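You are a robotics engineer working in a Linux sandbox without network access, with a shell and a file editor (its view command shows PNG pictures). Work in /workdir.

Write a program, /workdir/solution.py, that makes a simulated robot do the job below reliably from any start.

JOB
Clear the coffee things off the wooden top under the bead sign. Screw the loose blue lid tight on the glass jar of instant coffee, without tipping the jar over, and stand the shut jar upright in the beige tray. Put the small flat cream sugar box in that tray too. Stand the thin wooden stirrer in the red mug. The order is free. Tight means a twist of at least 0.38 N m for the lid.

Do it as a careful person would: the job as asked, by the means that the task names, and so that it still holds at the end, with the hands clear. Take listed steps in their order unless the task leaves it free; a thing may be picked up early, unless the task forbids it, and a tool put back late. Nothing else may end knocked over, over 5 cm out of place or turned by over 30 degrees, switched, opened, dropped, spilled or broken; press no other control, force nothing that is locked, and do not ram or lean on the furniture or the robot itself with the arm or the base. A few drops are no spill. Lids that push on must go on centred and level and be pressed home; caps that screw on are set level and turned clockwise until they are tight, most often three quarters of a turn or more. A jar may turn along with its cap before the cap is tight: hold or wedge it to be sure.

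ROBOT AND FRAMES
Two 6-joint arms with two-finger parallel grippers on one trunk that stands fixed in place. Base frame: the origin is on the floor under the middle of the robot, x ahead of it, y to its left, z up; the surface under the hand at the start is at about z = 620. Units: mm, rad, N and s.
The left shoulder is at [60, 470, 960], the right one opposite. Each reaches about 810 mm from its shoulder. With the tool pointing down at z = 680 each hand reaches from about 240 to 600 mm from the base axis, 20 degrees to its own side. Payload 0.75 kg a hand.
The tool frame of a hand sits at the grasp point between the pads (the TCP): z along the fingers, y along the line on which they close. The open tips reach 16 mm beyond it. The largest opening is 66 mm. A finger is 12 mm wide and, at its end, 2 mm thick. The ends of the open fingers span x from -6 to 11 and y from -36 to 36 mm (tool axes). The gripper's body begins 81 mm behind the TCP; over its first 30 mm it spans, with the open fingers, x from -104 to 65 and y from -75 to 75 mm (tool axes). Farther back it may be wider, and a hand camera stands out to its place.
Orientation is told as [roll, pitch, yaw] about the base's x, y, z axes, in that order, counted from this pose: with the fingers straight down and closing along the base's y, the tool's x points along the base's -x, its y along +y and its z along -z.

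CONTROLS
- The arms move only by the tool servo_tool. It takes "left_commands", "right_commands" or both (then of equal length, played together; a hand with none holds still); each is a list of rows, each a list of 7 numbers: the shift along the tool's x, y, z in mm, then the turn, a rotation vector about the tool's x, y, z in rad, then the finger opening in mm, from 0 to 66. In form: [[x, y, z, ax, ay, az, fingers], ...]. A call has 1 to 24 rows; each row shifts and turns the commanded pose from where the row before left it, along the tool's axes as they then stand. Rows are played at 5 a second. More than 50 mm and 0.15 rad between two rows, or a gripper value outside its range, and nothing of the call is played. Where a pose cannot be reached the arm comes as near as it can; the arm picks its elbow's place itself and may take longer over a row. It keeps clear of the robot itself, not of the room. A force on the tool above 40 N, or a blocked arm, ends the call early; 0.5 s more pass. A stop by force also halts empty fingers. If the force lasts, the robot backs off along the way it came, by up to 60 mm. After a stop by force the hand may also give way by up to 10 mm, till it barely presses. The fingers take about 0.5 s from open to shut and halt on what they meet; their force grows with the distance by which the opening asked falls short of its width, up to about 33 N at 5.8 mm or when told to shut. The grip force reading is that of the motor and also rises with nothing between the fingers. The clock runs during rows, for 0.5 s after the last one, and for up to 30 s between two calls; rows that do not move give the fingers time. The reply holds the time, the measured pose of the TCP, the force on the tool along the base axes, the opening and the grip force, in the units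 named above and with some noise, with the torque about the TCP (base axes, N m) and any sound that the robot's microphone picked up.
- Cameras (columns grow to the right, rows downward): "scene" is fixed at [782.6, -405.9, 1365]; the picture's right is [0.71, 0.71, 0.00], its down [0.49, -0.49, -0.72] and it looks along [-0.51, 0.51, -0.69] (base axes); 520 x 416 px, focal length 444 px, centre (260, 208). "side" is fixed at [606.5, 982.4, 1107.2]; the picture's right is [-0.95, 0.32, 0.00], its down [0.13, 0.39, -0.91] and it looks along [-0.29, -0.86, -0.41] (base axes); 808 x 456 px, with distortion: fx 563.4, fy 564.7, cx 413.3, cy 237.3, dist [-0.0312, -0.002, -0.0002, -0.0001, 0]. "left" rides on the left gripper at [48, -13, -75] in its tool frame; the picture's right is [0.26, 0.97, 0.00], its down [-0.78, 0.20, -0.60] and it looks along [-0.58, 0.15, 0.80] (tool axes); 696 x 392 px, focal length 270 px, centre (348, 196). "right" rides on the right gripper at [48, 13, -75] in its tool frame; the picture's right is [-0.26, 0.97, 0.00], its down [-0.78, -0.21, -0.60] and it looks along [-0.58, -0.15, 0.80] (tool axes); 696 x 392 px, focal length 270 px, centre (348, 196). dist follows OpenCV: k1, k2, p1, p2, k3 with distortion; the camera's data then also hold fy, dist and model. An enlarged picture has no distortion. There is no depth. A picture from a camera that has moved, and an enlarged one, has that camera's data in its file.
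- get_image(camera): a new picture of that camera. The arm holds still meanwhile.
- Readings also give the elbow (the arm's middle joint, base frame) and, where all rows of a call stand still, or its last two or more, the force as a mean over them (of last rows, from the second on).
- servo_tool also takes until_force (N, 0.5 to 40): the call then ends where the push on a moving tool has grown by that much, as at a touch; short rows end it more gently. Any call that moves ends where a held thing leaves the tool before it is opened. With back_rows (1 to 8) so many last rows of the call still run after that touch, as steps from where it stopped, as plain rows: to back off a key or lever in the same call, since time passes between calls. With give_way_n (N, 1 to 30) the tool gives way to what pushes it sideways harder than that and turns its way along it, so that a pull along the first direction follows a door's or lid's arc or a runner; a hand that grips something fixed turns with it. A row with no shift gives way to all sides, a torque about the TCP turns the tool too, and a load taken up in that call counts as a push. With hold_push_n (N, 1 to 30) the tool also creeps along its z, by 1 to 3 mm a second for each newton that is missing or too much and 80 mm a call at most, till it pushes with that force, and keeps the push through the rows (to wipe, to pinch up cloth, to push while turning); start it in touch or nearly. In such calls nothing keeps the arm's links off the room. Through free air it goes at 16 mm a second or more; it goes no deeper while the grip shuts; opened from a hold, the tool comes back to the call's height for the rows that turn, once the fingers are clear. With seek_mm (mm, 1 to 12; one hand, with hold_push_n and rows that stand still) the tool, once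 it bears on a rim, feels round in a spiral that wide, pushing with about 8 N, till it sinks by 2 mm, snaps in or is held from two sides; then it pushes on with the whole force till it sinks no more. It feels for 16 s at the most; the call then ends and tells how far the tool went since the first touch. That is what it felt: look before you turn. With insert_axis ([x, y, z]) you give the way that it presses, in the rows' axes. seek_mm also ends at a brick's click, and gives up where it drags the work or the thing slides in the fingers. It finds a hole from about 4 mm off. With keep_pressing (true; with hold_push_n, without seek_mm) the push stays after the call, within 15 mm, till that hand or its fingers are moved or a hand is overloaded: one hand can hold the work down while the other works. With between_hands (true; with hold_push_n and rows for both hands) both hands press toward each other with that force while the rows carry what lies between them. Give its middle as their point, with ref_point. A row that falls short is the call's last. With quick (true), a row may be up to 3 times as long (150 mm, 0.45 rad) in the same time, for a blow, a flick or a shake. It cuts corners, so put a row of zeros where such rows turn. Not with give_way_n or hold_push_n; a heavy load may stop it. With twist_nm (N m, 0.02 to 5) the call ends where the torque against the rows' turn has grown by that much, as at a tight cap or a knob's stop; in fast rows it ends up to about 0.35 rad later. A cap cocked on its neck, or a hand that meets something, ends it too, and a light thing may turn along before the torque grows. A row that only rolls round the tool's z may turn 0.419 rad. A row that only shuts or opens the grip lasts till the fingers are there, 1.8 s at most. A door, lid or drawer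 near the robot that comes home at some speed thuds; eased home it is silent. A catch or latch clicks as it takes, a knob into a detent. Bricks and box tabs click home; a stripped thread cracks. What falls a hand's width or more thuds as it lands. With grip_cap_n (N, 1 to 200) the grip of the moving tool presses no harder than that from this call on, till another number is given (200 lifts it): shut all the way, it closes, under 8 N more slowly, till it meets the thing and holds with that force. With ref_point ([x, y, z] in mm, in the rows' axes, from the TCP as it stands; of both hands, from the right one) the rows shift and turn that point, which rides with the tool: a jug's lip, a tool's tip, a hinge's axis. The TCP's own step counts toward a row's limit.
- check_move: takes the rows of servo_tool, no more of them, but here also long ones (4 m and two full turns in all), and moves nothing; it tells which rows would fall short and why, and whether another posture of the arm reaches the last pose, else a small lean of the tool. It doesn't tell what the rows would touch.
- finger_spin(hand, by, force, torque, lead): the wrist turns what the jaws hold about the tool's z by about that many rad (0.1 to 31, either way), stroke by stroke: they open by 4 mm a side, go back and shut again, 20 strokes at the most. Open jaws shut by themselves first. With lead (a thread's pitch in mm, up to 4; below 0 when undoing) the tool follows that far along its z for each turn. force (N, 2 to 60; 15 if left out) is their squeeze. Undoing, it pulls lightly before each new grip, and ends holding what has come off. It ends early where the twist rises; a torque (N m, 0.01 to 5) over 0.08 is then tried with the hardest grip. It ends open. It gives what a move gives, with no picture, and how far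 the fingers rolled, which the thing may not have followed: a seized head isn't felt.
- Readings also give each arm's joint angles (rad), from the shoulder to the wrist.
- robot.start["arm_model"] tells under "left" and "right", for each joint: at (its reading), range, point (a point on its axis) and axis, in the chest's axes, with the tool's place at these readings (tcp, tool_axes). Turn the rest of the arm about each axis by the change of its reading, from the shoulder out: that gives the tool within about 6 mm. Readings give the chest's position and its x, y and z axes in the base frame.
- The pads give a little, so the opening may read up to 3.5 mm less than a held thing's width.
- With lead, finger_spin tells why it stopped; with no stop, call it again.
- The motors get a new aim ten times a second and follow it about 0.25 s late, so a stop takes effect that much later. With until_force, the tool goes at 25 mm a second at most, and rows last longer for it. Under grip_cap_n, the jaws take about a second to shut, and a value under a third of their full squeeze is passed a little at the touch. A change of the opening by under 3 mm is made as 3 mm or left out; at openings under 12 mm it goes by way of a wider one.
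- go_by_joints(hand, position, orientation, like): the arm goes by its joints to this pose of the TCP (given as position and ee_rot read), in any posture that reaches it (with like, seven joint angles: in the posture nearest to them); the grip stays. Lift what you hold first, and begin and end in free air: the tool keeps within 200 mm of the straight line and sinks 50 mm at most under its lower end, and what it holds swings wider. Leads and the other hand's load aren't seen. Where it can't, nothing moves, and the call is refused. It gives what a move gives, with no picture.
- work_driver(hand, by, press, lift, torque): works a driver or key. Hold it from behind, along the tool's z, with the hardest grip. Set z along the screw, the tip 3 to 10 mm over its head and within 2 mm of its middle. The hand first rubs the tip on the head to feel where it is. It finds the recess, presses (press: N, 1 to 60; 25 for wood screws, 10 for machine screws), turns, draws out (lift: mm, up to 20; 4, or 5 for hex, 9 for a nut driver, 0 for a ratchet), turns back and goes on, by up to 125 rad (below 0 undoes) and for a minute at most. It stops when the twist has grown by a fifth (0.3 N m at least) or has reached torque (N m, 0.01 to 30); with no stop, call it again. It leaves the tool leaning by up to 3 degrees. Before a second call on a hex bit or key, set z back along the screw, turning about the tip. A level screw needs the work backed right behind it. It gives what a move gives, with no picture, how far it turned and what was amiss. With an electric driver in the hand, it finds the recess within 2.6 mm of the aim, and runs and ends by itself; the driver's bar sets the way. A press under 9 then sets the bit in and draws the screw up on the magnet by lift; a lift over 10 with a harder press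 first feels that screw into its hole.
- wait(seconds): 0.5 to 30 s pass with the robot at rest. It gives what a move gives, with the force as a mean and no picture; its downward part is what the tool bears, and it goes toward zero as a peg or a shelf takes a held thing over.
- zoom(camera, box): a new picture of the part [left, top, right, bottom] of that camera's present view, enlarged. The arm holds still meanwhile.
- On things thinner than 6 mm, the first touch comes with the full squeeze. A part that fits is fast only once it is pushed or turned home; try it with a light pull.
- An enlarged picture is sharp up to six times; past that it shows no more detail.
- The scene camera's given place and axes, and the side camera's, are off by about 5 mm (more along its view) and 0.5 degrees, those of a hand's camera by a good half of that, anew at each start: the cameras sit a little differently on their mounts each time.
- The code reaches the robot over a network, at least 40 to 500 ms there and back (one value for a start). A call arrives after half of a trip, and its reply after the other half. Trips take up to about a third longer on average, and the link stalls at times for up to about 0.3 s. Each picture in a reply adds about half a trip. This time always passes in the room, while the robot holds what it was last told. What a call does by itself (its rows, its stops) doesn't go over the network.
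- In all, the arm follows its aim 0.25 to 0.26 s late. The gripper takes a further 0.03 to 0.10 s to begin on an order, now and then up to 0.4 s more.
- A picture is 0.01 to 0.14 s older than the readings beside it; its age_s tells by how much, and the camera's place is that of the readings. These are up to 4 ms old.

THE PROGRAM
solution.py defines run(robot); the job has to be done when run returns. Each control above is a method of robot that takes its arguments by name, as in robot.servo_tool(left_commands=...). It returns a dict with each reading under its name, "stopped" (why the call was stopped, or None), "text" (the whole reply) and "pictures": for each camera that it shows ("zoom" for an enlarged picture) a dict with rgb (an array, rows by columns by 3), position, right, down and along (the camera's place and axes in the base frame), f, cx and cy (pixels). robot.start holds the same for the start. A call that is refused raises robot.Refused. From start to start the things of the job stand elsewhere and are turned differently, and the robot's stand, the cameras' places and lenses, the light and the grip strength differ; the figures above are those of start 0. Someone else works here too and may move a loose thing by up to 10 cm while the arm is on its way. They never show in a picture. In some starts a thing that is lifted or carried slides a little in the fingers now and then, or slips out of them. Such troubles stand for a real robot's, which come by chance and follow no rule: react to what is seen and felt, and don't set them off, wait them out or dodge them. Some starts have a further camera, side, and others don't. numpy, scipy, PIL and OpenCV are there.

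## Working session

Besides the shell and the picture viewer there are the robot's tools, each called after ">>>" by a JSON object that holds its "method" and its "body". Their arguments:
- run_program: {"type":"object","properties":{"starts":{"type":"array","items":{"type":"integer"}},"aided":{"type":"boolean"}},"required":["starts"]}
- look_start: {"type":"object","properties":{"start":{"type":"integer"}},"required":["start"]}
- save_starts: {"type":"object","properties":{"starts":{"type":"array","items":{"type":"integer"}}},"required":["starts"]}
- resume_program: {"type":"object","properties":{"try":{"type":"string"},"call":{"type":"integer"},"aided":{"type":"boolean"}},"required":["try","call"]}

Start 0 reads:
time_s: 0.0
left_position: [350.4, 387.1, 978.8]
left_ee_rot: [0.0, 0.009, 0.0]
left_force: [0.6, -0.7, 0.4]
left_ft_torque: [-0.01, -0.04, 0.02]
left_grip_width: 66.1
left_grip_force: 0.0
left_joint angles: [0.276, -0.143, 0.0, 2.007, 0.002, 1.286, 0.274]
left_elbow: [75.8, 465.9, 1265.0]
right_position: [289.0, -0.8, 930.7]
right_ee_rot: [-0.014, 0.005, 0.002]
right_force: [0.0, -0.8, -0.1]
right_ft_torque: [0.06, -0.07, -0.02]
right_grip_width: 66.1
right_grip_force: 0.0
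right_joint angles: [1.117, 0.642, 0.0, 1.044, 0.0, 1.471, 1.115]
right_elbow: [159.9, -266.0, 1165.0]
chest position: [0.0, 0.0, 959.9]
chest axes: [[1.0, -0.0002, 0.0], [0.0002, 1.0, 0.0], [0.0, 0.0, 1.0]]
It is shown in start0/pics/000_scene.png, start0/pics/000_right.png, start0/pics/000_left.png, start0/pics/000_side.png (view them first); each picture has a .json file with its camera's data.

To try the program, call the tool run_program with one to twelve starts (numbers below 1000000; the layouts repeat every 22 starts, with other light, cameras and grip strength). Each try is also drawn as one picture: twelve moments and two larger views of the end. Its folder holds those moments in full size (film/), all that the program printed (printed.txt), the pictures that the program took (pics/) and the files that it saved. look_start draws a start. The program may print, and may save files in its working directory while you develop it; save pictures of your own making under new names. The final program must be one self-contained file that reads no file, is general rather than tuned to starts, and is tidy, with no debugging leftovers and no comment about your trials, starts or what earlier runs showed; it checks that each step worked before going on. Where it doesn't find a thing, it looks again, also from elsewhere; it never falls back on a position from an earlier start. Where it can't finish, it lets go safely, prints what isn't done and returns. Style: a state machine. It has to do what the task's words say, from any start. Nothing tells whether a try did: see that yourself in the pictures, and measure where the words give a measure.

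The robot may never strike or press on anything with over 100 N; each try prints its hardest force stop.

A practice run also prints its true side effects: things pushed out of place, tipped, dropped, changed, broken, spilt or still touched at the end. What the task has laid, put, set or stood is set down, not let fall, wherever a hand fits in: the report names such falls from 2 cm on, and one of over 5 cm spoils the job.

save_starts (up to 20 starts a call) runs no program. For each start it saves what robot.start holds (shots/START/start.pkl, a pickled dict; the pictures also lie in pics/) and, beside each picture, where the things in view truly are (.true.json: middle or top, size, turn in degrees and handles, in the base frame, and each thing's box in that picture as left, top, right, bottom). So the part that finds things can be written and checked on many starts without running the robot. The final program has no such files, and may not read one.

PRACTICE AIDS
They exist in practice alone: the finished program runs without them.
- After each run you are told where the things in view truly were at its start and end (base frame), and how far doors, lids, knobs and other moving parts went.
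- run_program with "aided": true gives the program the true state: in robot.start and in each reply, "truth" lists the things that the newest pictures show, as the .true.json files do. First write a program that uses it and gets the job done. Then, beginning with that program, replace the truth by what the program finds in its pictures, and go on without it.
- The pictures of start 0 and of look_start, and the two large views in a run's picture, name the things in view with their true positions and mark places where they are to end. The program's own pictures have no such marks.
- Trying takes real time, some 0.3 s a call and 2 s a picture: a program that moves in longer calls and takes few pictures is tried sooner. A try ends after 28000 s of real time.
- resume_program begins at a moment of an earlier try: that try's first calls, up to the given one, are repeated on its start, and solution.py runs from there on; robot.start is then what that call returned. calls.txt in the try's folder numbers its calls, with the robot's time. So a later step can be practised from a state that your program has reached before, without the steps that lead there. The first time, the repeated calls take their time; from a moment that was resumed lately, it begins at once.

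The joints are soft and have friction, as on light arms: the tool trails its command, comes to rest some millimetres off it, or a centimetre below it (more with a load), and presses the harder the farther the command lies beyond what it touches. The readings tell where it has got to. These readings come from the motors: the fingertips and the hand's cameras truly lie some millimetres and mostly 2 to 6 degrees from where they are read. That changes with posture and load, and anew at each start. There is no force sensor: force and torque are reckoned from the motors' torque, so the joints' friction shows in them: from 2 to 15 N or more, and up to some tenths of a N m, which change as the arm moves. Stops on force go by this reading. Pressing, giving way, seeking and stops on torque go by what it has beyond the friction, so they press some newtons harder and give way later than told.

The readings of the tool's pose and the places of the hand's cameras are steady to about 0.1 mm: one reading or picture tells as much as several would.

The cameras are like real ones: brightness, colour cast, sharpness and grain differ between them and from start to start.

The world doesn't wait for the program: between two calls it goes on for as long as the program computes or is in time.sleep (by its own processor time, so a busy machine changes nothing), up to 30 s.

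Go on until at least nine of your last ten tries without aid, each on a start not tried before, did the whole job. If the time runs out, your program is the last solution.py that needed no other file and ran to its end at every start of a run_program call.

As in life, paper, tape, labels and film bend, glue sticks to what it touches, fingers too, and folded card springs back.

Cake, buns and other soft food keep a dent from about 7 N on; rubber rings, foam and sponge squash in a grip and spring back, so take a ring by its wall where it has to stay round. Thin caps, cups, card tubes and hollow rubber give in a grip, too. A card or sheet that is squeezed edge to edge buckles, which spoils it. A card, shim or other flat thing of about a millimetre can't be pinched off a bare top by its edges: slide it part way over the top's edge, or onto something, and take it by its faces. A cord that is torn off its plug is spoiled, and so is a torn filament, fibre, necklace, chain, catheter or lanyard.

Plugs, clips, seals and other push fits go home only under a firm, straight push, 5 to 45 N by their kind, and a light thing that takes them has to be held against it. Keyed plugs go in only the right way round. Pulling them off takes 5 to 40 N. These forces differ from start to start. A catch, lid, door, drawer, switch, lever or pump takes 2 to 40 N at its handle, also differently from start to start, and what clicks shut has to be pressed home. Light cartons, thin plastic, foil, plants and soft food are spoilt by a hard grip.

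```bash
cd /workdir; ls -laR . | head -50; cat start0/pics/*.json; nproc; free -g; python3 -c "import cv2, numpy, scipy; print(cv2.__version__, numpy.__version__, scipy.__version__)"; python3 --version
```

```text
.:
total 16
drwxr-xr-x  4 agent agent 4096 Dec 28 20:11 .
drwxr-xr-x 22 root  root  4096 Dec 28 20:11 ..
drwxr-xr-x  2 agent agent 4096 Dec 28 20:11 pics
drwxr-xr-x  3 agent agent 4096 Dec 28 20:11 start0

./pics:
total 8
drwxr-xr-x 2 agent agent 4096 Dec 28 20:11 .
drwxr-xr-x 4 agent agent 4096 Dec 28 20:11 ..

./start0:
total 12
drwxr-xr-x 3 agent agent 4096 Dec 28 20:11 .
drwxr-xr-x 4 agent agent 4096 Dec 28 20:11 ..
drwxr-xr-x 2 agent agent 4096 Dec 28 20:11 pics

./start0/pics:
total 1692
drwxr-xr-x 2 agent agent   4096 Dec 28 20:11 .
drwxr-xr-x 3 agent agent   4096 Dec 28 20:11 ..
-rw-r--r-- 1 agent agent    196 Jan  1  1970 000_left.json
-rw-r--r-- 1 agent agent 380738 Jan  1  1970 000_left.png
-rw-r--r-- 1 agent agent    196 Jan  1  1970 000_right.json
-rw-r--r-- 1 agent agent 496071 Jan  1  1970 000_right.png
-rw-r--r-- 1 agent agent    195 Jan  1  1970 000_scene.json
-rw-r--r-- 1 agent agent 345035 Jan  1  1970 000_scene.png
-rw-r--r-- 1 agent agent    273 Jan  1  1970 000_side.json
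-rw-r--r-- 1 agent agent 476413 Jan  1  1970 000_side.png
{"position": [302.5, 374.3, 1053.7], "right": [-0.2556, 0.9668, 0.0021], "down": [0.7799, 0.2049, 0.5914], "along": [0.5713, 0.1527, -0.8063], "f": 270.2, "cx": 348.0, "cy": 196.0, "age_s": 0.096}{"position": [242.0, 12.7, 1004.9], "right": [0.2542, 0.967, -0.0154], "down": [0.7787, -0.1952, 0.5962], "along": [0.5736, -0.1635, -0.8027], "f": 270.2, "cx": 348.0, "cy": 196.0, "age_s": 0.086}{"position": [782.6, -405.9, 1365.0], "right": [0.7074, 0.7068, 0.0], "down": [0.4868, -0.4872, -0.725], "along": [-0.5124, 0.5129, -0.6887], "f": 443.7, "cx": 260.0, "cy": 208.0, "age_s": 0.071}{"position": [606.5, 982.4, 1107.2], "right": [-0.9464, 0.323, 0.0], "down": [0.1341, 0.3928, -0.9098], "along": [-0.2939, -0.861, -0.415], "f": 563.4, "cx": 413.3, "cy": 237.3, "fy": 564.7, "dist": [-0.0312, -0.002, -0.0002, -0.0001, 0], "model": "radial", "age_s": 0.081}2
               total        used        free      shared  buff/cache   available
Mem:               3           0           3           0           0           3
Swap:              0           0           0
4.12.0 2.3.5 1.16.1
Python 3.13.15
```

View /workdir/start0/pics/000_scene.png

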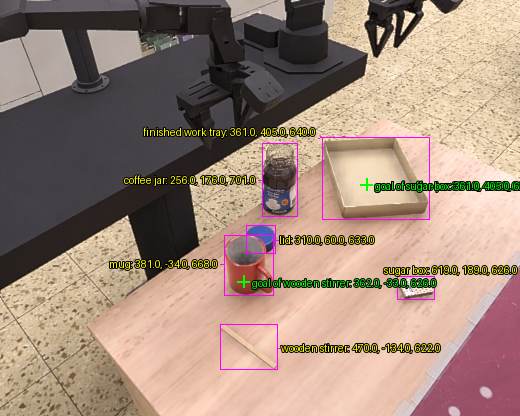

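View /workdir/start0/pics/000_right.png

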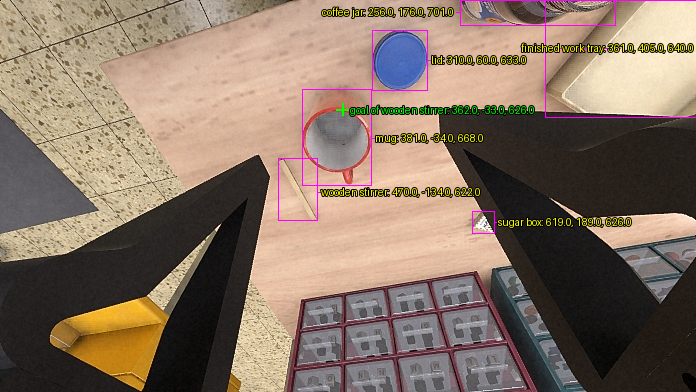

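View /workdir/start0/pics/000_left.png

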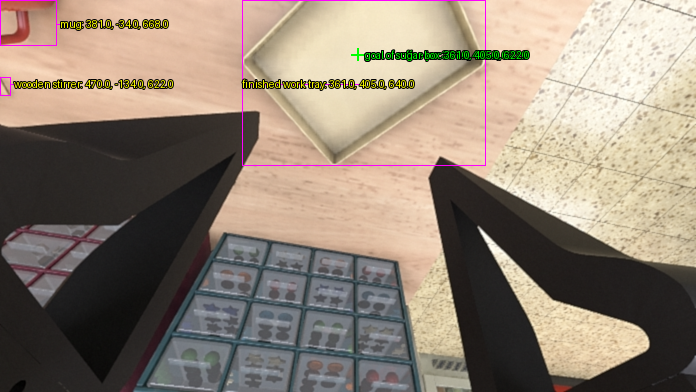

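View /workdir/start0/pics/000_side.png

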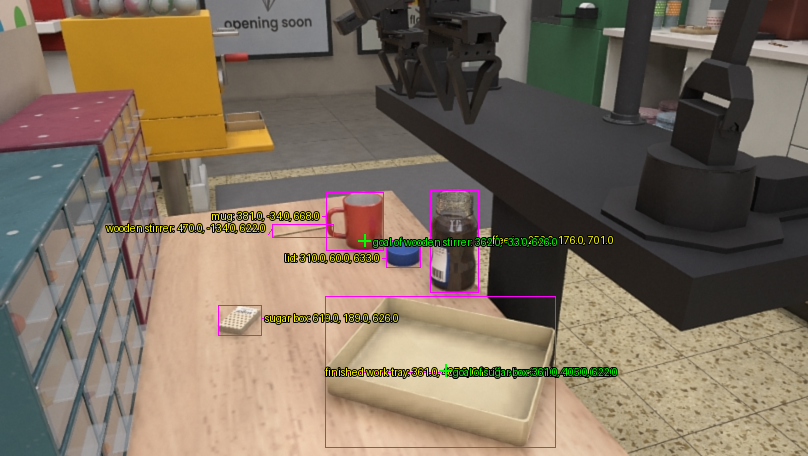

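>>> {"method": "save_starts", "body": {"starts": [0,1,2,3,4,5,6,7,8,9,10,11,12,13,14,15,16,17,18,19]}}

```text
shots/0: start.pkl, pics/000_scene.true.json, pics/000_right.true.json, pics/000_left.true.json, pics/000_side.true.json
shots/1: start.pkl, pics/000_scene.true.json, pics/000_right.true.json, pics/000_left.true.json, pics/000_side.true.json
shots/2: start.pkl, pics/000_scene.true.json, pics/000_right.true.json, pics/000_left.true.json, pics/000_side.true.json
shots/3: start.pkl, pics/000_scene.true.json, pics/000_right.true.json, pics/000_left.true.json, pics/000_side.true.json
shots/4: start.pkl, pics/000_scene.true.json, pics/000_right.true.json, pics/000_left.true.json, pics/000_side.true.json
shots/5: start.pkl, pics/000_scene.true.json, pics/000_right.true.json, pics/000_left.true.json, pics/000_side.true.json
shots/6: start.pkl, pics/000_scene.true.json, pics/000_right.true.json, pics/000_left.true.json, pics/000_side.true.json
shots/7: start.pkl, pics/000_scene.true.json, pics/000_right.true.json, pics/000_left.true.json, pics/000_side.true.json
shots/8: start.pkl, pics/000_scene.true.json, pics/000_right.true.json, pics/000_left.true.json, pics/000_side.true.json
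shots/9: start.pkl, pics/000_scene.true.json, pics/000_right.true.json, pics/000_left.true.json, pics/000_side.true.json
shots/10: start.pkl, pics/000_scene.true.json, pics/000_right.true.json, pics/000_left.true.json, pics/000_side.true.json
shots/11: start.pkl, pics/000_scene.true.json, pics/000_right.true.json, pics/000_left.true.json, pics/000_side.true.json
shots/12: start.pkl, pics/000_scene.true.json, pics/000_right.true.json, pics/000_left.true.json, pics/000_side.true.json
shots/13: start.pkl, pics/000_scene.true.json, pics/000_right.true.json, pics/000_left.true.json, pics/000_side.true.json
shots/14: start.pkl, pics/000_scene.true.json, pics/000_right.true.json, pics/000_left.true.json, pics/000_side.true.json
shots/15: start.pkl, pics/000_scene.true.json, pics/000_right.true.json, pics/000_left.true.json, pics/000_side.true.json
shots/16: start.pkl, pics/000_scene.true.json, pics/000_right.true.json, pics/000_left.true.json, pics/000_side.true.json
shots/17: start.pkl, pics/000_scene.true.json, pics/000_right.true.json, pics/000_left.true.json, pics/000_side.true.json
shots/18: start.pkl, pics/000_scene.true.json, pics/000_right.true.json, pics/000_left.true.json, pics/000_side.true.json
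shots/19: start.pkl, pics/000_scene.true.json, pics/000_right.true.json, pics/000_left.true.json, pics/000_side.true.json
```

>>> {"method": "save_starts", "body": {"starts": [20,21,22,23,24,25,26,27,28,29,30,31,32,33,34,35,36,37,38,39]}}

```text
shots/20: start.pkl, pics/000_scene.true.json, pics/000_right.true.json, pics/000_left.true.json, pics/000_side.true.json
shots/21: start.pkl, pics/000_scene.true.json, pics/000_right.true.json, pics/000_left.true.json, pics/000_side.true.json
shots/22: start.pkl, pics/000_scene.true.json, pics/000_right.true.json, pics/000_left.true.json, pics/000_side.true.json
shots/23: start.pkl, pics/000_scene.true.json, pics/000_right.true.json, pics/000_left.true.json, pics/000_side.true.json
shots/24: start.pkl, pics/000_scene.true.json, pics/000_right.true.json, pics/000_left.true.json, pics/000_side.true.json
shots/25: start.pkl, pics/000_scene.true.json, pics/000_right.true.json, pics/000_left.true.json, pics/000_side.true.json
shots/26: start.pkl, pics/000_scene.true.json, pics/000_right.true.json, pics/000_left.true.json, pics/000_side.true.json
shots/27: start.pkl, pics/000_scene.true.json, pics/000_right.true.json, pics/000_left.true.json, pics/000_side.true.json
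shots/28: start.pkl, pics/000_scene.true.json, pics/000_right.true.json, pics/000_left.true.json, pics/000_side.true.json
shots/29: start.pkl, pics/000_scene.true.json, pics/000_right.true.json, pics/000_left.true.json, pics/000_side.true.json
shots/30: start.pkl, pics/000_scene.true.json, pics/000_right.true.json, pics/000_left.true.json, pics/000_side.true.json
shots/31: start.pkl, pics/000_scene.true.json, pics/000_right.true.json, pics/000_left.true.json, pics/000_side.true.json
shots/32: start.pkl, pics/000_scene.true.json, pics/000_right.true.json, pics/000_left.true.json, pics/000_side.true.json
shots/33: start.pkl, pics/000_scene.true.json, pics/000_right.true.json, pics/000_left.true.json, pics/000_side.true.json
shots/34: start.pkl, pics/000_scene.true.json, pics/000_right.true.json, pics/000_left.true.json, pics/000_side.true.json
shots/35: start.pkl, pics/000_scene.true.json, pics/000_right.true.json, pics/000_left.true.json, pics/000_side.true.json
shots/36: start.pkl, pics/000_scene.true.json, pics/000_right.true.json, pics/000_left.true.json, pics/000_side.true.json
shots/37: start.pkl, pics/000_scene.true.json, pics/000_right.true.json, pics/000_left.true.json, pics/000_side.true.json
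shots/38: start.pkl, pics/000_scene.true.json, pics/000_right.true.json, pics/000_left.true.json, pics/000_side.true.json
shots/39: start.pkl, pics/000_scene.true.json, pics/000_right.true.json, pics/000_left.true.json, pics/000_side.true.json
```

```bash
cd /workdir; ls; ls shots/0 shots/0/pics; cat shots/0/pics/000_scene.true.json; python3 -c "
import pickle
d=pickle.load(open('shots/0/start.pkl','rb'))
for k,v in d.items():
    if k=='pictures':
        for c,p in v.items(): print(c,{a:(b if a!='rgb' else b.shape) for a,b in p.items()})
    else: print(k,repr(v))
"
```

```text
pics
shots
start0
shots/0:
pics
start.pkl

shots/0/pics:
000_left.json
000_left.png
000_left.true.json
000_right.json
000_right.png
000_right.true.json
000_scene.json
000_scene.png
000_scene.true.json
000_side.json
000_side.png
000_side.true.json
{"time_s": 0.0, "things": [{"name": "coffee jar", "centre": [256.0, 176.0, 701.0], "size": [80.0, 80.0, 163.0], "yaw": 21.0, "tilt": 0, "foot_top_z": [620.0, 783.0], "box": [262, 143, 297, 216]}, {"name": "wooden stirrer", "centre": [470.0, -134.0, 622.0], "size": [130.0, 10.0, 4.0], "yaw": -174.0, "tilt": 0, "foot_top_z": [620.0, 624.0], "box": [220, 324, 277, 369]}, {"name": "staff mug0", "top": [362.0, -33.0, 626.0], "size": [51.0, 51.0], "yaw": -2.0}, {"name": "finished work tray", "top": [361.0, 405.0, 622.0], "size": [244.0, 184.0], "yaw": -40.0}, {"name": "sugar box", "centre": [619.0, 189.0, 626.0], "size": [40.0, 60.0, 12.0], "yaw": -34.0, "tilt": 0, "foot_top_z": [620.0, 632.0], "box": [397, 276, 434, 299]}, {"name": "mug", "centre": [381.0, -34.0, 668.0], "size": [117.0, 78.0, 95.0], "yaw": -2.0, "tilt": 0, "foot_top_z": [620.0, 715.0], "handles": [[432.0, -35.0, 674.0]], "box": [224, 235, 273, 295]}, {"name": "lid", "centre": [310.0, 60.0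, 633.0], "size": [66.0, 65.0, 26.0], "yaw": -90.0, "tilt": 0, "foot_top_z": [620.0, 646.0], "box": [246, 225, 275, 253]}, {"name": "finished work tray", "centre": [361.0, 405.0, 640.0], "size": [260.0, 200.0, 40.0], "yaw": -40.0, "tilt": 0, "foot_top_z": [620.0, 660.0], "box": [322, 137, 429, 219]}]}stopped None
text 'time_s: 0.0\nleft_position: [350.4, 387.1, 978.8]\nleft_ee_rot: [0.0, 0.009, 0.0]\nleft_force: [0.6, -0.7, 0.4]\nleft_ft_torque: [-0.01, -0.04, 0.02]\nleft_grip_width: 66.1\nleft_grip_force: 0.0\nleft_joint angles: [0.276, -0.143, 0.0, 2.007, 0.002, 1.286, 0.274]\nleft_elbow: [75.8, 465.9, 1265.0]\nright_position: [289.0, -0.8, 930.7]\nright_ee_rot: [-0.014, 0.005, 0.002]\nright_force: [0.0, -0.8, -0.1]\nright_ft_torque: [0.06, -0.07, -0.02]\nright_grip_width: 66.1\nright_grip_force: 0.0\nright_joint angles: [1.117, 0.642, 0.0, 1.044, 0.0, 1.471, 1.115]\nright_elbow: [159.9, -266.0, 1165.0]\nchest position: [0.0, 0.0, 959.9]\nchest axes: [[1.0, -0.0002, 0.0], [0.0002, 1.0, 0.0], [0.0, 0.0, 1.0]]'
time_s 0.0
left_position [350.4, 387.1, 978.8]
left_ee_rot [0.0, 0.009, 0.0]
left_force [0.6, -0.7, 0.4]
left_ft_torque [-0.01, -0.04, 0.02]
left_grip_width 66.1
left_grip_force 0.0
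left_joint angles [0.276, -0.143, 0.0, 2.007, 0.002, 1.286, 0.274]
left_elbow [75.8, 465.9, 1265.0]
right_position [289.0, -0.8, 930.7]
right_ee_rot [-0.014, 0.005, 0.002]
right_force [0.0, -0.8, -0.1]
right_ft_torque [0.06, -0.07, -0.02]
right_grip_width 66.1
right_grip_force 0.0
right_joint angles [1.117, 0.642, 0.0, 1.044, 0.0, 1.471, 1.115]
right_elbow [159.9, -266.0, 1165.0]
chest position [0.0, 0.0, 959.9]
chest axes [[1.0, -0.0002, 0.0], [0.0002, 1.0, 0.0], [0.0, 0.0, 1.0]]
scene {'position': array([ 782.6, -405.9, 1365. ]), 'right': array([0.7074, 0.7068, 0.    ]), 'down': array([ 0.4868, -0.4872, -0.725 ]), 'along': array([-0.5124,  0.5129, -0.6887]), 'f': 443.7, 'cx': 260.0, 'cy': 208.0, 'age_s': 0.071, 'rgb': (416, 520, 3)}
right {'position': array([ 242. ,   12.7, 1004.9]), 'right': array([ 0.2542,  0.967 , -0.0154]), 'down': array([ 0.7787, -0.1952,  0.5962]), 'along': array([ 0.5736, -0.1635, -0.8027]), 'f': 270.2, 'cx': 348.0, 'cy': 196.0, 'age_s': 0.086, 'rgb': (392, 696, 3)}
left {'position': array([ 302.5,  374.3, 1053.7]), 'right': array([-0.2556,  0.9668,  0.0021]), 'down': array([0.7799, 0.2049, 0.5914]), 'along': array([ 0.5713,  0.1527, -0.8063]), 'f': 270.2, 'cx': 348.0, 'cy': 196.0, 'age_s': 0.096, 'rgb': (392, 696, 3)}
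side {'position': array([ 606.5,  982.4, 1107.2]), 'right': array([-0.9464,  0.323 ,  0.    ]), 'down': array([ 0.1341,  0.3928, -0.9098]), 'along': array([-0.2939, -0.861 , -0.415 ]), 'f': 563.4, 'cx': 413.3, 'cy': 237.3, 'fy': 564.7, 'dist': array([-0.0312, -0.002 , -0.0002, -0.0001,  0.    ]), 'model': 'radial', 'age_s': 0.081, 'rgb': (456, 808, 3)}
arm_model {'left': {'at': [0.27646, -0.14224, 0.00017, 2.00695, 0.00192, 1.28631, 0.27454], 'range': [[-3.05433, 3.05433], [-1.81514, 1.22173], [0.0, 0.0], [0.03491, 3.10669], [-3.05433, 3.05433], [-1.8326, 2.19911], [-3.05433, 3.05433]], 'point': [[60.0, 470.0, -48.1], [60.0, 470.0, 0.0], [60.0, 470.0, 0.0], [75.8, 465.5, 305.4], [259.9, 413.3, 247.5], [352.0, 387.1, 218.5], [351.0, 387.2, 113.8]], 'axis': [[0.0, 0.0, -1.0], [0.273, 0.962, 0.0], [0.0, 0.0, 0.0], [0.273, 0.962, 0.0], [-0.9208, 0.2613, 0.2896], [0.2724, 0.9622, -0.0019], [0.0095, -0.0008, 1.0]], 'slides': [False, False, False, False, False, False, False], 'tcp': [350.2, 387.3, 18.8], 'tool_axes': [[-1.0, 0.0006, 0.0087], [0.0006, 1.0, 0.0007], [-0.0087, 0.0008, -1.0]]}, 'right': {'at': [1.11701, 0.64158, 0.0, 1.04388, -0.00035, 1.47184, 1.11492], 'range': [[-3.05433, 3.05433], [-1.81514, 1.22173], [0.0, 0.0], [0.03491, 3.10669], [-3.05433, 3.05433], [-1.8326, 2.19911], [-3.05433, 3.05433]], 'point': [[60.0, -470.0, -48.0], [60.0, -470.0, 0.0], [60.0, -470.0, 0.0], [159.6, -265.7, 204.7], [246.8, -87.2, 181.8], [290.3, 2.1, 170.3], [289.6, 0.6, 65.6]], 'axis': [[0.0, 0.0, 1.0], [-0.8988, 0.4384, 0.0], [0.0, 0.0, 0.0], [-0.8988, 0.4384, 0.0], [0.4356, 0.8928, -0.1145], [-0.8988, 0.4384, -0.0003], [-0.0067, -0.0143, -0.9999]], 'slides': [False, False, False, False, False, False, False], 'tcp': [289.1, -0.7, -29.4], 'tool_axes': [[-1.0, -0.0012, 0.0059], [-0.0013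, 0.9999, -0.0143], [-0.0059, -0.0143, -0.9999]]}}
```

```bash
cd /workdir; mkdir -p dev; cat > dev/truth.py <<'E'
import json,glob,pickle,numpy as np
def load(s):
    d=pickle.load(open(f'/workdir/shots/{s}/start.pkl','rb'))
    T={}
    for f in glob.glob(f'/workdir/shots/{s}/pics/*.true.json'):
        for t in json.load(open(f))['things']:
            n=t['name']+('_top' if 'top' in t else '')
            T[n]=t
    return d,T
E
python3 - <<'E'
import sys; sys.path.insert(0,'/workdir/dev')
from truth import *
for s in range(40):
    d,T=load(s)
    print(s, list(d['pictures']), d['left_position'],d['right_position'], d['pictures']['scene']['position'])
    for n in ['coffee jar','lid','mug','wooden stirrer','sugar box','finished work tray']:
        t=T.get(n)
        print('    ',n, t and (t['centre'],t['size'],t['yaw'],t['tilt'],t['foot_top_z']))
    print('    ',[k for k in T if k not in ['coffee jar','lid','mug','wooden stirrer','sugar box','finished work tray']])
    if s>23: break
E
```

```text
0 ['scene', 'right', 'left', 'side'] [350.4, 387.1, 978.8] [289.0, -0.8, 930.7] [ 782.6 -405.9 1365. ]
     coffee jar ([256.0, 176.0, 701.0], [80.0, 80.0, 163.0], 21.0, 0, [620.0, 783.0])
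     lid ([310.0, 60.0, 633.0], [66.0, 65.0, 26.0], -90.0, 0, [620.0, 646.0])
     mug ([381.0, -34.0, 668.0], [117.0, 78.0, 95.0], -2.0, 0, [620.0, 715.0])
     wooden stirrer ([470.0, -134.0, 622.0], [130.0, 10.0, 4.0], -174.0, 0, [620.0, 624.0])
     sugar box ([619.0, 189.0, 626.0], [40.0, 60.0, 12.0], -34.0, 0, [620.0, 632.0])
     finished work tray ([361.0, 405.0, 640.0], [260.0, 200.0, 40.0], -40.0, 0, [620.0, 660.0])
     ['staff mug0_top', 'finished work tray_top']
1 ['scene', 'right', 'left', 'side'] [360.2, 211.6, 1012.1] [283.8, -58.0, 941.4] [ 704.7  791.7 1340.5]
     coffee jar ([311.0, 96.0, 701.0], [80.0, 80.0, 163.0], -14.0, 0, [620.0, 783.0])
     lid ([310.0, -40.0, 633.0], [66.0, 65.0, 26.0], -90.0, 0, [620.0, 646.0])
     mug ([561.0, -66.0, 668.0], [117.0, 78.0, 95.0], 9.0, 0, [620.0, 715.0])
     wooden stirrer ([384.0, -304.0, 622.0], [130.0, 10.0, 4.0], -149.0, 0, [620.0, 624.0])
     sugar box ([445.0, -9.0, 626.0], [40.0, 60.0, 12.0], 93.0, 0, [620.0, 632.0])
     finished work tray ([365.0, 383.0, 640.0], [260.0, 200.0, 40.0], -51.0, 0, [620.0, 660.0])
     ['staff mug0_top', 'finished work tray_top']
2 ['scene', 'right', 'left', 'side'] [464.9, 331.1, 967.0] [388.7, -152.6, 920.7] [ 828.2 -549.2 1364. ]
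     coffee jar ([358.0, 73.0, 701.0], [80.0, 80.0, 163.0], 113.0, 0, [620.0, 783.0])
     lid ([360.0, -90.0, 633.0], [66.0, 65.0, 26.0], -90.0, 0, [620.0, 646.0])
     mug ([573.0, -147.0, 668.0], [117.0, 78.0, 95.0], -92.0, 0, [620.0, 715.0])
     wooden stirrer ([415.0, -317.0, 622.0], [130.0, 10.0, 4.0], 93.0, 0, [620.0, 624.0])
     sugar box ([516.0, 97.0, 626.0], [40.0, 60.0, 12.0], 170.0, 0, [620.0, 632.0])
     finished work tray ([454.0, 354.0, 640.0], [260.0, 200.0, 40.0], -40.0, 0, [620.0, 660.0])
     ['staff mug0_top', 'finished work tray_top', 'button', 'round bead', 'star charm']
3 ['scene', 'right', 'left', 'side'] [376.2, 261.5, 966.6] [392.8, -142.6, 959.7] [ 826.8  621.3 1369.4]
     coffee jar ([301.0, 68.0, 701.0], [80.0, 80.0, 163.0], 172.0, 0, [620.0, 783.0])
     lid ([310.0, -40.0, 633.0], [66.0, 65.0, 26.0], -90.0, 0, [620.0, 646.0])
     mug ([579.0, -161.0, 668.0], [117.0, 78.0, 95.0], -156.0, 0, [620.0, 715.0])
     wooden stirrer ([320.0, -324.0, 622.0], [130.0, 10.0, 4.0], 104.0, 0, [620.0, 624.0])
     sugar box ([411.0, 107.0, 626.0], [40.0, 60.0, 12.0], 85.0, 0, [620.0, 632.0])
     finished work tray ([515.0, 318.0, 640.0], [260.0, 200.0, 40.0], -59.0, 0, [620.0, 660.0])
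     ['staff mug0_top', 'finished work tray_top', 'letter T bead', 'letter S bead', 'letter U bead', 'star charm', 'button']
4 ['scene', 'right', 'left', 'side'] [397.6, 127.7, 943.7] [380.9, -172.6, 983.3] [ 571.6 -570.2 1571.5]
     coffee jar ([343.0, 34.0, 701.0], [80.0, 80.0, 163.0], 71.0, 0, [620.0, 783.0])
     lid ([310.0, -140.0, 633.0], [66.0, 65.0, 26.0], -90.0, 0, [620.0, 646.0])
     mug ([607.0, -167.0, 668.0], [117.0, 78.0, 95.0], 38.0, 0, [620.0, 715.0])
     wooden stirrer ([373.0, -408.0, 622.0], [130.0, 10.0, 4.0], 46.0, 0, [620.0, 624.0])
     sugar box ([488.0, -57.0, 626.0], [40.0, 60.0, 12.0], 15.0, 0, [620.0, 632.0])
     finished work tray ([418.0, 325.0, 640.0], [260.0, 200.0, 40.0], 40.0, 0, [620.0, 660.0])
     ['staff mug0_top', 'finished work tray_top', 'star charm', 'round bead', 'button']
5 ['scene', 'right', 'left', 'side'] [347.5, 233.4, 1012.0] [346.7, -69.0, 993.0] [-141.4   -3.  1483.9]
     coffee jar ([264.0, 69.0, 701.0], [80.0, 80.0, 163.0], -71.0, 0, [620.0, 783.0])
     lid ([310.0, -40.0, 633.0], [66.0, 65.0, 26.0], -90.0, 0, [620.0, 646.0])
     mug ([433.0, -243.0, 668.0], [117.0, 78.0, 95.0], -150.0, 0, [620.0, 715.0])
     wooden stirrer ([283.0, -276.0, 622.0], [130.0, 10.0, 4.0], -175.0, 0, [620.0, 624.0])
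     sugar box ([506.0, 61.0, 626.0], [40.0, 60.0, 12.0], -153.0, 0, [620.0, 632.0])
     finished work tray None
     ['staff mug0_top', 'finished work tray_top']
6 ['scene', 'right', 'left', 'side'] [385.5, 288.8, 945.8] [347.0, -69.1, 992.6] [ 654.5  767.  1429.9]
     coffee jar ([373.0, 69.0, 701.0], [80.0, 80.0, 163.0], 120.0, 0, [620.0, 783.0])
     lid ([310.0, -40.0, 633.0], [66.0, 65.0, 26.0], -90.0, 0, [620.0, 646.0])
     mug ([533.0, -70.0, 668.0], [117.0, 78.0, 95.0], -56.0, 0, [620.0, 715.0])
     wooden stirrer ([443.0, -253.0, 622.0], [130.0, 10.0, 4.0], -151.0, 0, [620.0, 624.0])
     sugar box ([485.0, 128.0, 626.0], [40.0, 60.0, 12.0], 1.0, 0, [620.0, 632.0])
     finished work tray ([461.0, 395.0, 640.0], [260.0, 200.0, 40.0], -115.0, 0, [620.0, 660.0])
     ['staff mug0_top', 'finished work tray_top', 'star charm', 'button', 'round bead']
7 ['scene', 'right', 'left', 'side'] [369.9, 255.4, 957.4] [284.8, -54.9, 1010.6] [ 812.4 -436.9 1326.2]
     coffee jar ([359.0, 121.0, 701.0], [80.0, 80.0, 163.0], -57.0, 0, [620.0, 783.0])
     lid ([360.0, 10.0, 633.0], [66.0, 65.0, 26.0], -90.0, 0, [620.0, 646.0])
     mug ([482.0, -164.0, 668.0], [117.0, 78.0, 95.0], 106.0, 0, [620.0, 715.0])
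     wooden stirrer ([363.0, -198.0, 622.0], [130.0, 10.0, 4.0], -90.0, 0, [620.0, 624.0])
     sugar box ([559.0, 120.0, 626.0], [40.0, 60.0, 12.0], 110.0, 0, [620.0, 632.0])
     finished work tray ([455.0, 340.0, 640.0], [260.0, 200.0, 40.0], 85.0, 0, [620.0, 660.0])
     ['staff mug0_top', 'finished work tray_top']
8 ['scene', 'right', 'left', 'side'] [468.6, 362.5, 961.3] [285.4, -45.7, 939.2] [ 801.6 -594.2 1780.1]
     coffee jar ([335.0, 101.0, 701.0], [80.0, 80.0, 163.0], 24.0, 0, [620.0, 783.0])
     lid ([310.0, -40.0, 633.0], [66.0, 65.0, 26.0], -90.0, 0, [620.0, 646.0])
     mug ([424.0, -110.0, 668.0], [117.0, 78.0, 95.0], -177.0, 0, [620.0, 715.0])
     wooden stirrer ([317.0, -241.0, 622.0], [130.0, 10.0, 4.0], -18.0, 0, [620.0, 624.0])
     sugar box ([606.0, 177.0, 626.0], [40.0, 60.0, 12.0], 5.0, 0, [620.0, 632.0])
     finished work tray ([363.0, 309.0, 640.0], [260.0, 200.0, 40.0], -176.0, 0, [620.0, 660.0])
     ['staff mug0_top', 'finished work tray_top', 'button', 'round bead', 'star charm']
9 ['scene', 'right', 'left', 'side'] [376.6, 181.1, 975.2] [400.4, -118.0, 929.3] [ 955.4  597.3 1813.7]
     coffee jar ([465.0, 99.0, 701.0], [80.0, 80.0, 163.0], -27.0, 0, [620.0, 783.0])
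     lid ([310.0, -40.0, 633.0], [66.0, 65.0, 26.0], -90.0, 0, [620.0, 646.0])
     mug ([524.0, -166.0, 668.0], [117.0, 78.0, 95.0], 11.0, 0, [620.0, 715.0])
     wooden stirrer ([372.0, -286.0, 622.0], [130.0, 10.0, 4.0], 78.0, 0, [620.0, 624.0])
     sugar box ([446.0, 6.0, 626.0], [40.0, 60.0, 12.0], 84.0, 0, [620.0, 632.0])
     finished work tray ([393.0, 353.0, 640.0], [260.0, 200.0, 40.0], 123.0, 0, [620.0, 660.0])
     ['staff mug0_top', 'finished work tray_top', 'letter S bead', 'letter T bead', 'letter R bead', 'letter M bead', 'letter N bead']
10 ['scene', 'right', 'left', 'side'] [346.1, 74.4, 1011.3] [397.4, -259.2, 986.2] [ 877.9  319.3 1515.7]
     coffee jar ([447.0, -24.0, 701.0], [80.0, 80.0, 163.0], 7.0, 0, [620.0, 783.0])
     lid ([310.0, -140.0, 633.0], [66.0, 65.0, 26.0], -90.0, 0, [620.0, 646.0])
     mug ([612.0, -245.0, 668.0], [117.0, 78.0, 95.0], 30.0, 0, [620.0, 715.0])
     wooden stirrer ([393.0, -355.0, 622.0], [130.0, 10.0, 4.0], -34.0, 0, [620.0, 624.0])
     sugar box ([541.0, -117.0, 626.0], [40.0, 60.0, 12.0], -107.0, 0, [620.0, 632.0])
     finished work tray ([452.0, 247.0, 640.0], [260.0, 200.0, 40.0], 126.0, 0, [620.0, 660.0])
     ['staff mug0_top', 'finished work tray_top', 'letter T bead', 'letter S bead', 'letter U bead', 'letter R bead', 'letter N bead']
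11 ['scene', 'right', 'left', 'side'] [346.3, 73.4, 996.6] [425.8, -271.9, 1019.0] [ 863.9  545.5 1400.7]
     coffee jar ([355.0, -72.0, 701.0], [80.0, 80.0, 163.0], 116.0, 0, [620.0, 783.0])
     lid ([360.0, -190.0, 633.0], [66.0, 65.0, 26.0], -90.0, 0, [620.0, 646.0])
     mug ([525.0, -319.0, 668.0], [117.0, 78.0, 95.0], -161.0, 0, [620.0, 715.0])
     wooden stirrer ([373.0, -272.0, 622.0], [130.0, 10.0, 4.0], 23.0, 0, [620.0, 624.0])
     sugar box ([593.0, -173.0, 626.0], [40.0, 60.0, 12.0], 57.0, 0, [620.0, 632.0])
     finished work tray ([499.0, 271.0, 640.0], [260.0, 200.0, 40.0], 99.0, 0, [620.0, 660.0])
     ['staff mug0_top', 'finished work tray_top', 'letter S bead', 'letter T bead']
12 ['scene', 'right', 'left', 'side'] [389.8, 297.7, 1010.3] [287.9, -23.5, 887.8] [ 440.5 -583.4 1293.7]
     coffee jar ([442.0, 150.0, 701.0], [80.0, 80.0, 163.0], -29.0, 0, [620.0, 783.0])
     lid ([310.0, 10.0, 633.0], [66.0, 65.0, 26.0], -90.0, 0, [620.0, 646.0])
     mug ([450.0, -168.0, 668.0], [117.0, 78.0, 95.0], 12.0, 0, [620.0, 715.0])
     wooden stirrer ([286.0, -103.0, 622.0], [130.0, 10.0, 4.0], -8.0, 0, [620.0, 624.0])
     sugar box ([413.0, 37.0, 626.0], [40.0, 60.0, 12.0], -91.0, 0, [620.0, 632.0])
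     finished work tray ([440.0, 412.0, 640.0], [260.0, 200.0, 40.0], -38.0, 0, [620.0, 660.0])
     ['staff mug0_top', 'finished work tray_top', 'star charm', 'round bead', 'button', 'top plan chest drawer']
13 ['scene', 'right', 'left', 'side'] [369.2, 264.3, 957.8] [397.5, -127.9, 909.3] [ -76.5 -445.5 1440.1]
     coffee jar ([327.0, 47.0, 701.0], [80.0, 80.0, 163.0], 180.0, 0, [620.0, 783.0])
     lid ([310.0, -40.0, 633.0], [66.0, 65.0, 26.0], -90.0, 0, [620.0, 646.0])
     mug ([508.0, -204.0, 668.0], [117.0, 78.0, 95.0], 24.0, 0, [620.0, 715.0])
     wooden stirrer ([262.0, -226.0, 622.0], [130.0, 10.0, 4.0], 127.0, 0, [620.0, 624.0])
     sugar box ([565.0, 122.0, 626.0], [40.0, 60.0, 12.0], 161.0, 0, [620.0, 632.0])
     finished work tray ([348.0, 363.0, 640.0], [260.0, 200.0, 40.0], -101.0, 0, [620.0, 660.0])
     ['staff mug0_top', 'finished work tray_top', 'letter S bead', 'letter T bead', 'letter M bead', 'letter N bead', 'letter R bead']
14 ['scene', 'right', 'left', 'side'] [465.7, 382.1, 983.9] [281.9, -66.3, 953.8] [ 695.6 -315.9 1463.9]
     coffee jar ([309.0, 63.0, 701.0], [80.0, 80.0, 163.0], 91.0, 0, [620.0, 783.0])
     lid ([310.0, -40.0, 633.0], [66.0, 65.0, 26.0], -90.0, 0, [620.0, 646.0])
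     mug ([472.0, -71.0, 668.0], [117.0, 78.0, 95.0], -3.0, 0, [620.0, 715.0])
     wooden stirrer ([318.0, -144.0, 622.0], [130.0, 10.0, 4.0], -36.0, 0, [620.0, 624.0])
     sugar box ([547.0, 150.0, 626.0], [40.0, 60.0, 12.0], 57.0, 0, [620.0, 632.0])
     finished work tray None
     ['staff mug0_top', 'finished work tray_top', 'round bead', 'button', 'star charm']
15 ['scene', 'right', 'left', 'side'] [372.1, 414.7, 936.8] [289.6, 4.6, 972.2] [-144.3    6.  1481.5]
     coffee jar ([338.0, 171.0, 701.0], [80.0, 80.0, 163.0], -80.0, 0, [620.0, 783.0])
     lid ([310.0, 60.0, 633.0], [66.0, 65.0, 26.0], -90.0, 0, [620.0, 646.0])
     mug ([495.0, 56.0, 668.0], [117.0, 78.0, 95.0], -155.0, 0, [620.0, 715.0])
     wooden stirrer ([304.0, -173.0, 622.0], [130.0, 10.0, 4.0], -4.0, 0, [620.0, 624.0])
     sugar box ([594.0, 161.0, 626.0], [40.0, 60.0, 12.0], 112.0, 0, [620.0, 632.0])
     finished work tray ([432.0, 394.0, 640.0], [260.0, 200.0, 40.0], -137.0, 0, [620.0, 660.0])
     ['staff mug0_top', 'finished work tray_top', 'button', 'star charm', 'round bead']
16 ['scene', 'right', 'left', 'side'] [490.3, 288.0, 934.3] [405.6, -97.8, 938.7] [ 275.5 -741.9 1263.7]
     coffee jar ([305.0, 74.0, 701.0], [80.0, 80.0, 163.0], -9.0, 0, [620.0, 783.0])
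     lid ([310.0, -40.0, 633.0], [66.0, 65.0, 26.0], -90.0, 0, [620.0, 646.0])
     mug ([514.0, -141.0, 668.0], [117.0, 78.0, 95.0], 32.0, 0, [620.0, 715.0])
     wooden stirrer ([296.0, -305.0, 622.0], [130.0, 10.0, 4.0], -46.0, 0, [620.0, 624.0])
     sugar box ([459.0, 55.0, 626.0], [40.0, 60.0, 12.0], 98.0, 0, [620.0, 632.0])
     finished work tray ([392.0, 359.0, 640.0], [260.0, 200.0, 40.0], 113.0, 0, [620.0, 660.0])
     ['staff mug0_top', 'finished work tray_top', 'star charm', 'button', 'round bead']
17 ['scene', 'right', 'left', 'side'] [399.9, 122.9, 962.0] [395.6, -135.5, 952.6] [ 198.2 -755.  1325.7]
     coffee jar ([384.0, 48.0, 701.0], [80.0, 80.0, 163.0], 94.0, 0, [620.0, 783.0])
     lid ([310.0, -90.0, 633.0], [66.0, 65.0, 26.0], -90.0, 0, [620.0, 646.0])
     mug ([554.0, -298.0, 668.0], [117.0, 78.0, 95.0], -71.0, 0, [620.0, 715.0])
     wooden stirrer ([312.0, -369.0, 622.0], [130.0, 10.0, 4.0], -131.0, 0, [620.0, 624.0])
     sugar box ([483.0, 47.0, 626.0], [40.0, 60.0, 12.0], 119.0, 0, [620.0, 632.0])
     finished work tray ([484.0, 267.0, 640.0], [260.0, 200.0, 40.0], 114.0, 0, [620.0, 660.0])
     ['staff mug0_top', 'finished work tray_top', 'letter S bead', 'round bead', 'letter R bead', 'star charm', 'letter T bead']
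18 ['scene', 'right', 'left', 'side'] [425.9, 393.2, 923.0] [287.9, -22.5, 887.8] [ 457.4 -552.4 1419.9]
     coffee jar ([295.0, 160.0, 701.0], [80.0, 80.0, 163.0], 143.0, 0, [620.0, 783.0])
     lid ([310.0, 10.0, 633.0], [66.0, 65.0, 26.0], -90.0, 0, [620.0, 646.0])
     mug ([525.0, -120.0, 668.0], [117.0, 78.0, 95.0], 41.0, 0, [620.0, 715.0])
     wooden stirrer ([308.0, -202.0, 622.0], [130.0, 10.0, 4.0], 38.0, 0, [620.0, 624.0])
     sugar box ([464.0, 41.0, 626.0], [40.0, 60.0, 12.0], -60.0, 0, [620.0, 632.0])
     finished work tray ([461.0, 377.0, 640.0], [260.0, 200.0, 40.0], -161.0, 0, [620.0, 660.0])
     ['staff mug0_top', 'finished work tray_top', 'button', 'round bead', 'star charm']
19 ['scene', 'right', 'left', 'side'] [348.3, 231.5, 986.5] [351.5, -42.6, 972.2] [1063.7 -544.5 1735.9]
     coffee jar ([339.0, 109.0, 701.0], [80.0, 80.0, 163.0], 173.0, 0, [620.0, 783.0])
     lid ([360.0, 10.0, 633.0], [66.0, 65.0, 26.0], -90.0, 0, [620.0, 646.0])
     mug ([553.0, -99.0, 668.0], [117.0, 78.0, 95.0], 87.0, 0, [620.0, 715.0])
     wooden stirrer ([361.0, -231.0, 622.0], [130.0, 10.0, 4.0], -167.0, 0, [620.0, 624.0])
     sugar box ([512.0, 80.0, 626.0], [40.0, 60.0, 12.0], 41.0, 0, [620.0, 632.0])
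     finished work tray None
     ['staff mug0_top', 'finished work tray_top']
20 ['scene', 'right', 'left', 'side'] [422.0, 349.6, 1013.7] [282.0, -65.0, 951.9] [ 889.5 -474.8 1379. ]
     coffee jar ([272.0, 99.0, 701.0], [80.0, 80.0, 163.0], 90.0, 0, [620.0, 783.0])
     lid ([310.0, -40.0, 633.0], [66.0, 65.0, 26.0], -90.0, 0, [620.0, 646.0])
     mug ([580.0, -96.0, 668.0], [117.0, 78.0, 95.0], 113.0, 0, [620.0, 715.0])
     wooden stirrer ([328.0, -333.0, 622.0], [130.0, 10.0, 4.0], -34.0, 0, [620.0, 624.0])
     sugar box ([453.0, 112.0, 626.0], [40.0, 60.0, 12.0], 111.0, 0, [620.0, 632.0])
     finished work tray ([420.0, 418.0, 640.0], [260.0, 200.0, 40.0], 152.0, 0, [620.0, 660.0])
     ['staff mug0_top', 'finished work tray_top', 'button', 'round bead', 'star charm']
21 ['scene', 'right', 'left', 'side'] [384.3, 163.5, 924.3] [385.5, -162.0, 963.3] [ 627.6 -479.8 1558.8]
     coffee jar ([488.0, 51.0, 701.0], [80.0, 80.0, 163.0], 130.0, 0, [620.0, 783.0])
     lid ([310.0, -90.0, 633.0], [66.0, 65.0, 26.0], -90.0, 0, [620.0, 646.0])
     mug ([492.0, -155.0, 668.0], [117.0, 78.0, 95.0], 170.0, 0, [620.0, 715.0])
     wooden stirrer ([311.0, -342.0, 622.0], [130.0, 10.0, 4.0], -94.0, 0, [620.0, 624.0])
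     sugar box ([451.0, -56.0, 626.0], [40.0, 60.0, 12.0], 157.0, 0, [620.0, 632.0])
     finished work tray ([492.0, 336.0, 640.0], [260.0, 200.0, 40.0], -35.0, 0, [620.0, 660.0])
     ['staff mug0_top', 'finished work tray_top', 'star charm', 'round bead', 'letter S bead', 'letter T bead', 'button']
22 ['scene', 'right', 'left', 'side'] [377.1, 358.8, 998.5] [288.8, -7.2, 907.7] [ 979.2 -274.5 1808.9]
     coffee jar ([256.0, 176.0, 701.0], [80.0, 80.0, 163.0], 21.0, 0, [620.0, 783.0])
     lid ([310.0, 60.0, 633.0], [66.0, 65.0, 26.0], -90.0, 0, [620.0, 646.0])
     mug ([381.0, -34.0, 668.0], [117.0, 78.0, 95.0], -2.0, 0, [620.0, 715.0])
     wooden stirrer ([470.0, -134.0, 622.0], [130.0, 10.0, 4.0], -174.0, 0, [620.0, 624.0])
     sugar box ([619.0, 189.0, 626.0], [40.0, 60.0, 12.0], -34.0, 0, [620.0, 632.0])
     finished work tray ([361.0, 405.0, 640.0], [260.0, 200.0, 40.0], -40.0, 0, [620.0, 660.0])
     ['staff mug0_top', 'finished work tray_top', 'star charm', 'button', 'round bead']
23 ['scene', 'right', 'left', 'side'] [391.7, 280.2, 929.9] [285.1, -52.3, 1008.6] [ 826.8 -315.2 1510.7]
     coffee jar ([311.0, 96.0, 701.0], [80.0, 80.0, 163.0], -14.0, 0, [620.0, 783.0])
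     lid ([310.0, -40.0, 633.0], [66.0, 65.0, 26.0], -90.0, 0, [620.0, 646.0])
     mug ([561.0, -66.0, 668.0], [117.0, 78.0, 95.0], 9.0, 0, [620.0, 715.0])
     wooden stirrer ([384.0, -304.0, 622.0], [130.0, 10.0, 4.0], -149.0, 0, [620.0, 624.0])
     sugar box ([445.0, -9.0, 626.0], [40.0, 60.0, 12.0], 93.0, 0, [620.0, 632.0])
     finished work tray ([365.0, 383.0, 640.0], [260.0, 200.0, 40.0], -51.0, 0, [620.0, 660.0])
     ['staff mug0_top', 'finished work tray_top', 'star charm', 'round bead', 'button']
24 ['scene', 'right', 'left', 'side'] [493.2, 300.3, 931.5] [394.1, -137.1, 909.2] [1004.   541.9 1832.7]
     coffee jar ([358.0, 73.0, 701.0], [80.0, 80.0, 163.0], 113.0, 0, [620.0, 783.0])
     lid ([360.0, -90.0, 633.0], [66.0, 65.0, 26.0], -90.0, 0, [620.0, 646.0])
     mug ([573.0, -147.0, 668.0], [117.0, 78.0, 95.0], -93.0, 0, [620.0, 715.0])
     wooden stirrer ([415.0, -317.0, 622.0], [130.0, 10.0, 4.0], 93.0, 0, [620.0, 624.0])
     sugar box ([516.0, 97.0, 626.0], [40.0, 60.0, 12.0], 170.0, 0, [620.0, 632.0])
     finished work tray ([454.0, 354.0, 640.0], [260.0, 200.0, 40.0], -40.0, 0, [620.0, 660.0])
     ['staff mug0_top', 'finished work tray_top', 'button', 'round bead', 'star charm']
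```

```bash
cd /workdir; python3 - <<'E'
import sys; sys.path.insert(0,'/workdir/dev')
from truth import *
from PIL import Image, ImageDraw
for k in range(2):
    im=Image.new('RGB',(520*4,416*3))
    for i in range(12):
        d,T=load(k*12+i)
        p=Image.fromarray(d['pictures']['scene']['rgb']); ImageDraw.Draw(p).text((5,5),str(k*12+i),fill=(255,255,0))
        im.paste(p,(520*(i%4),416*(i//4)))
    im.save(f'dev/m_scene{k}.png')
E
```

```text
(no output)
```

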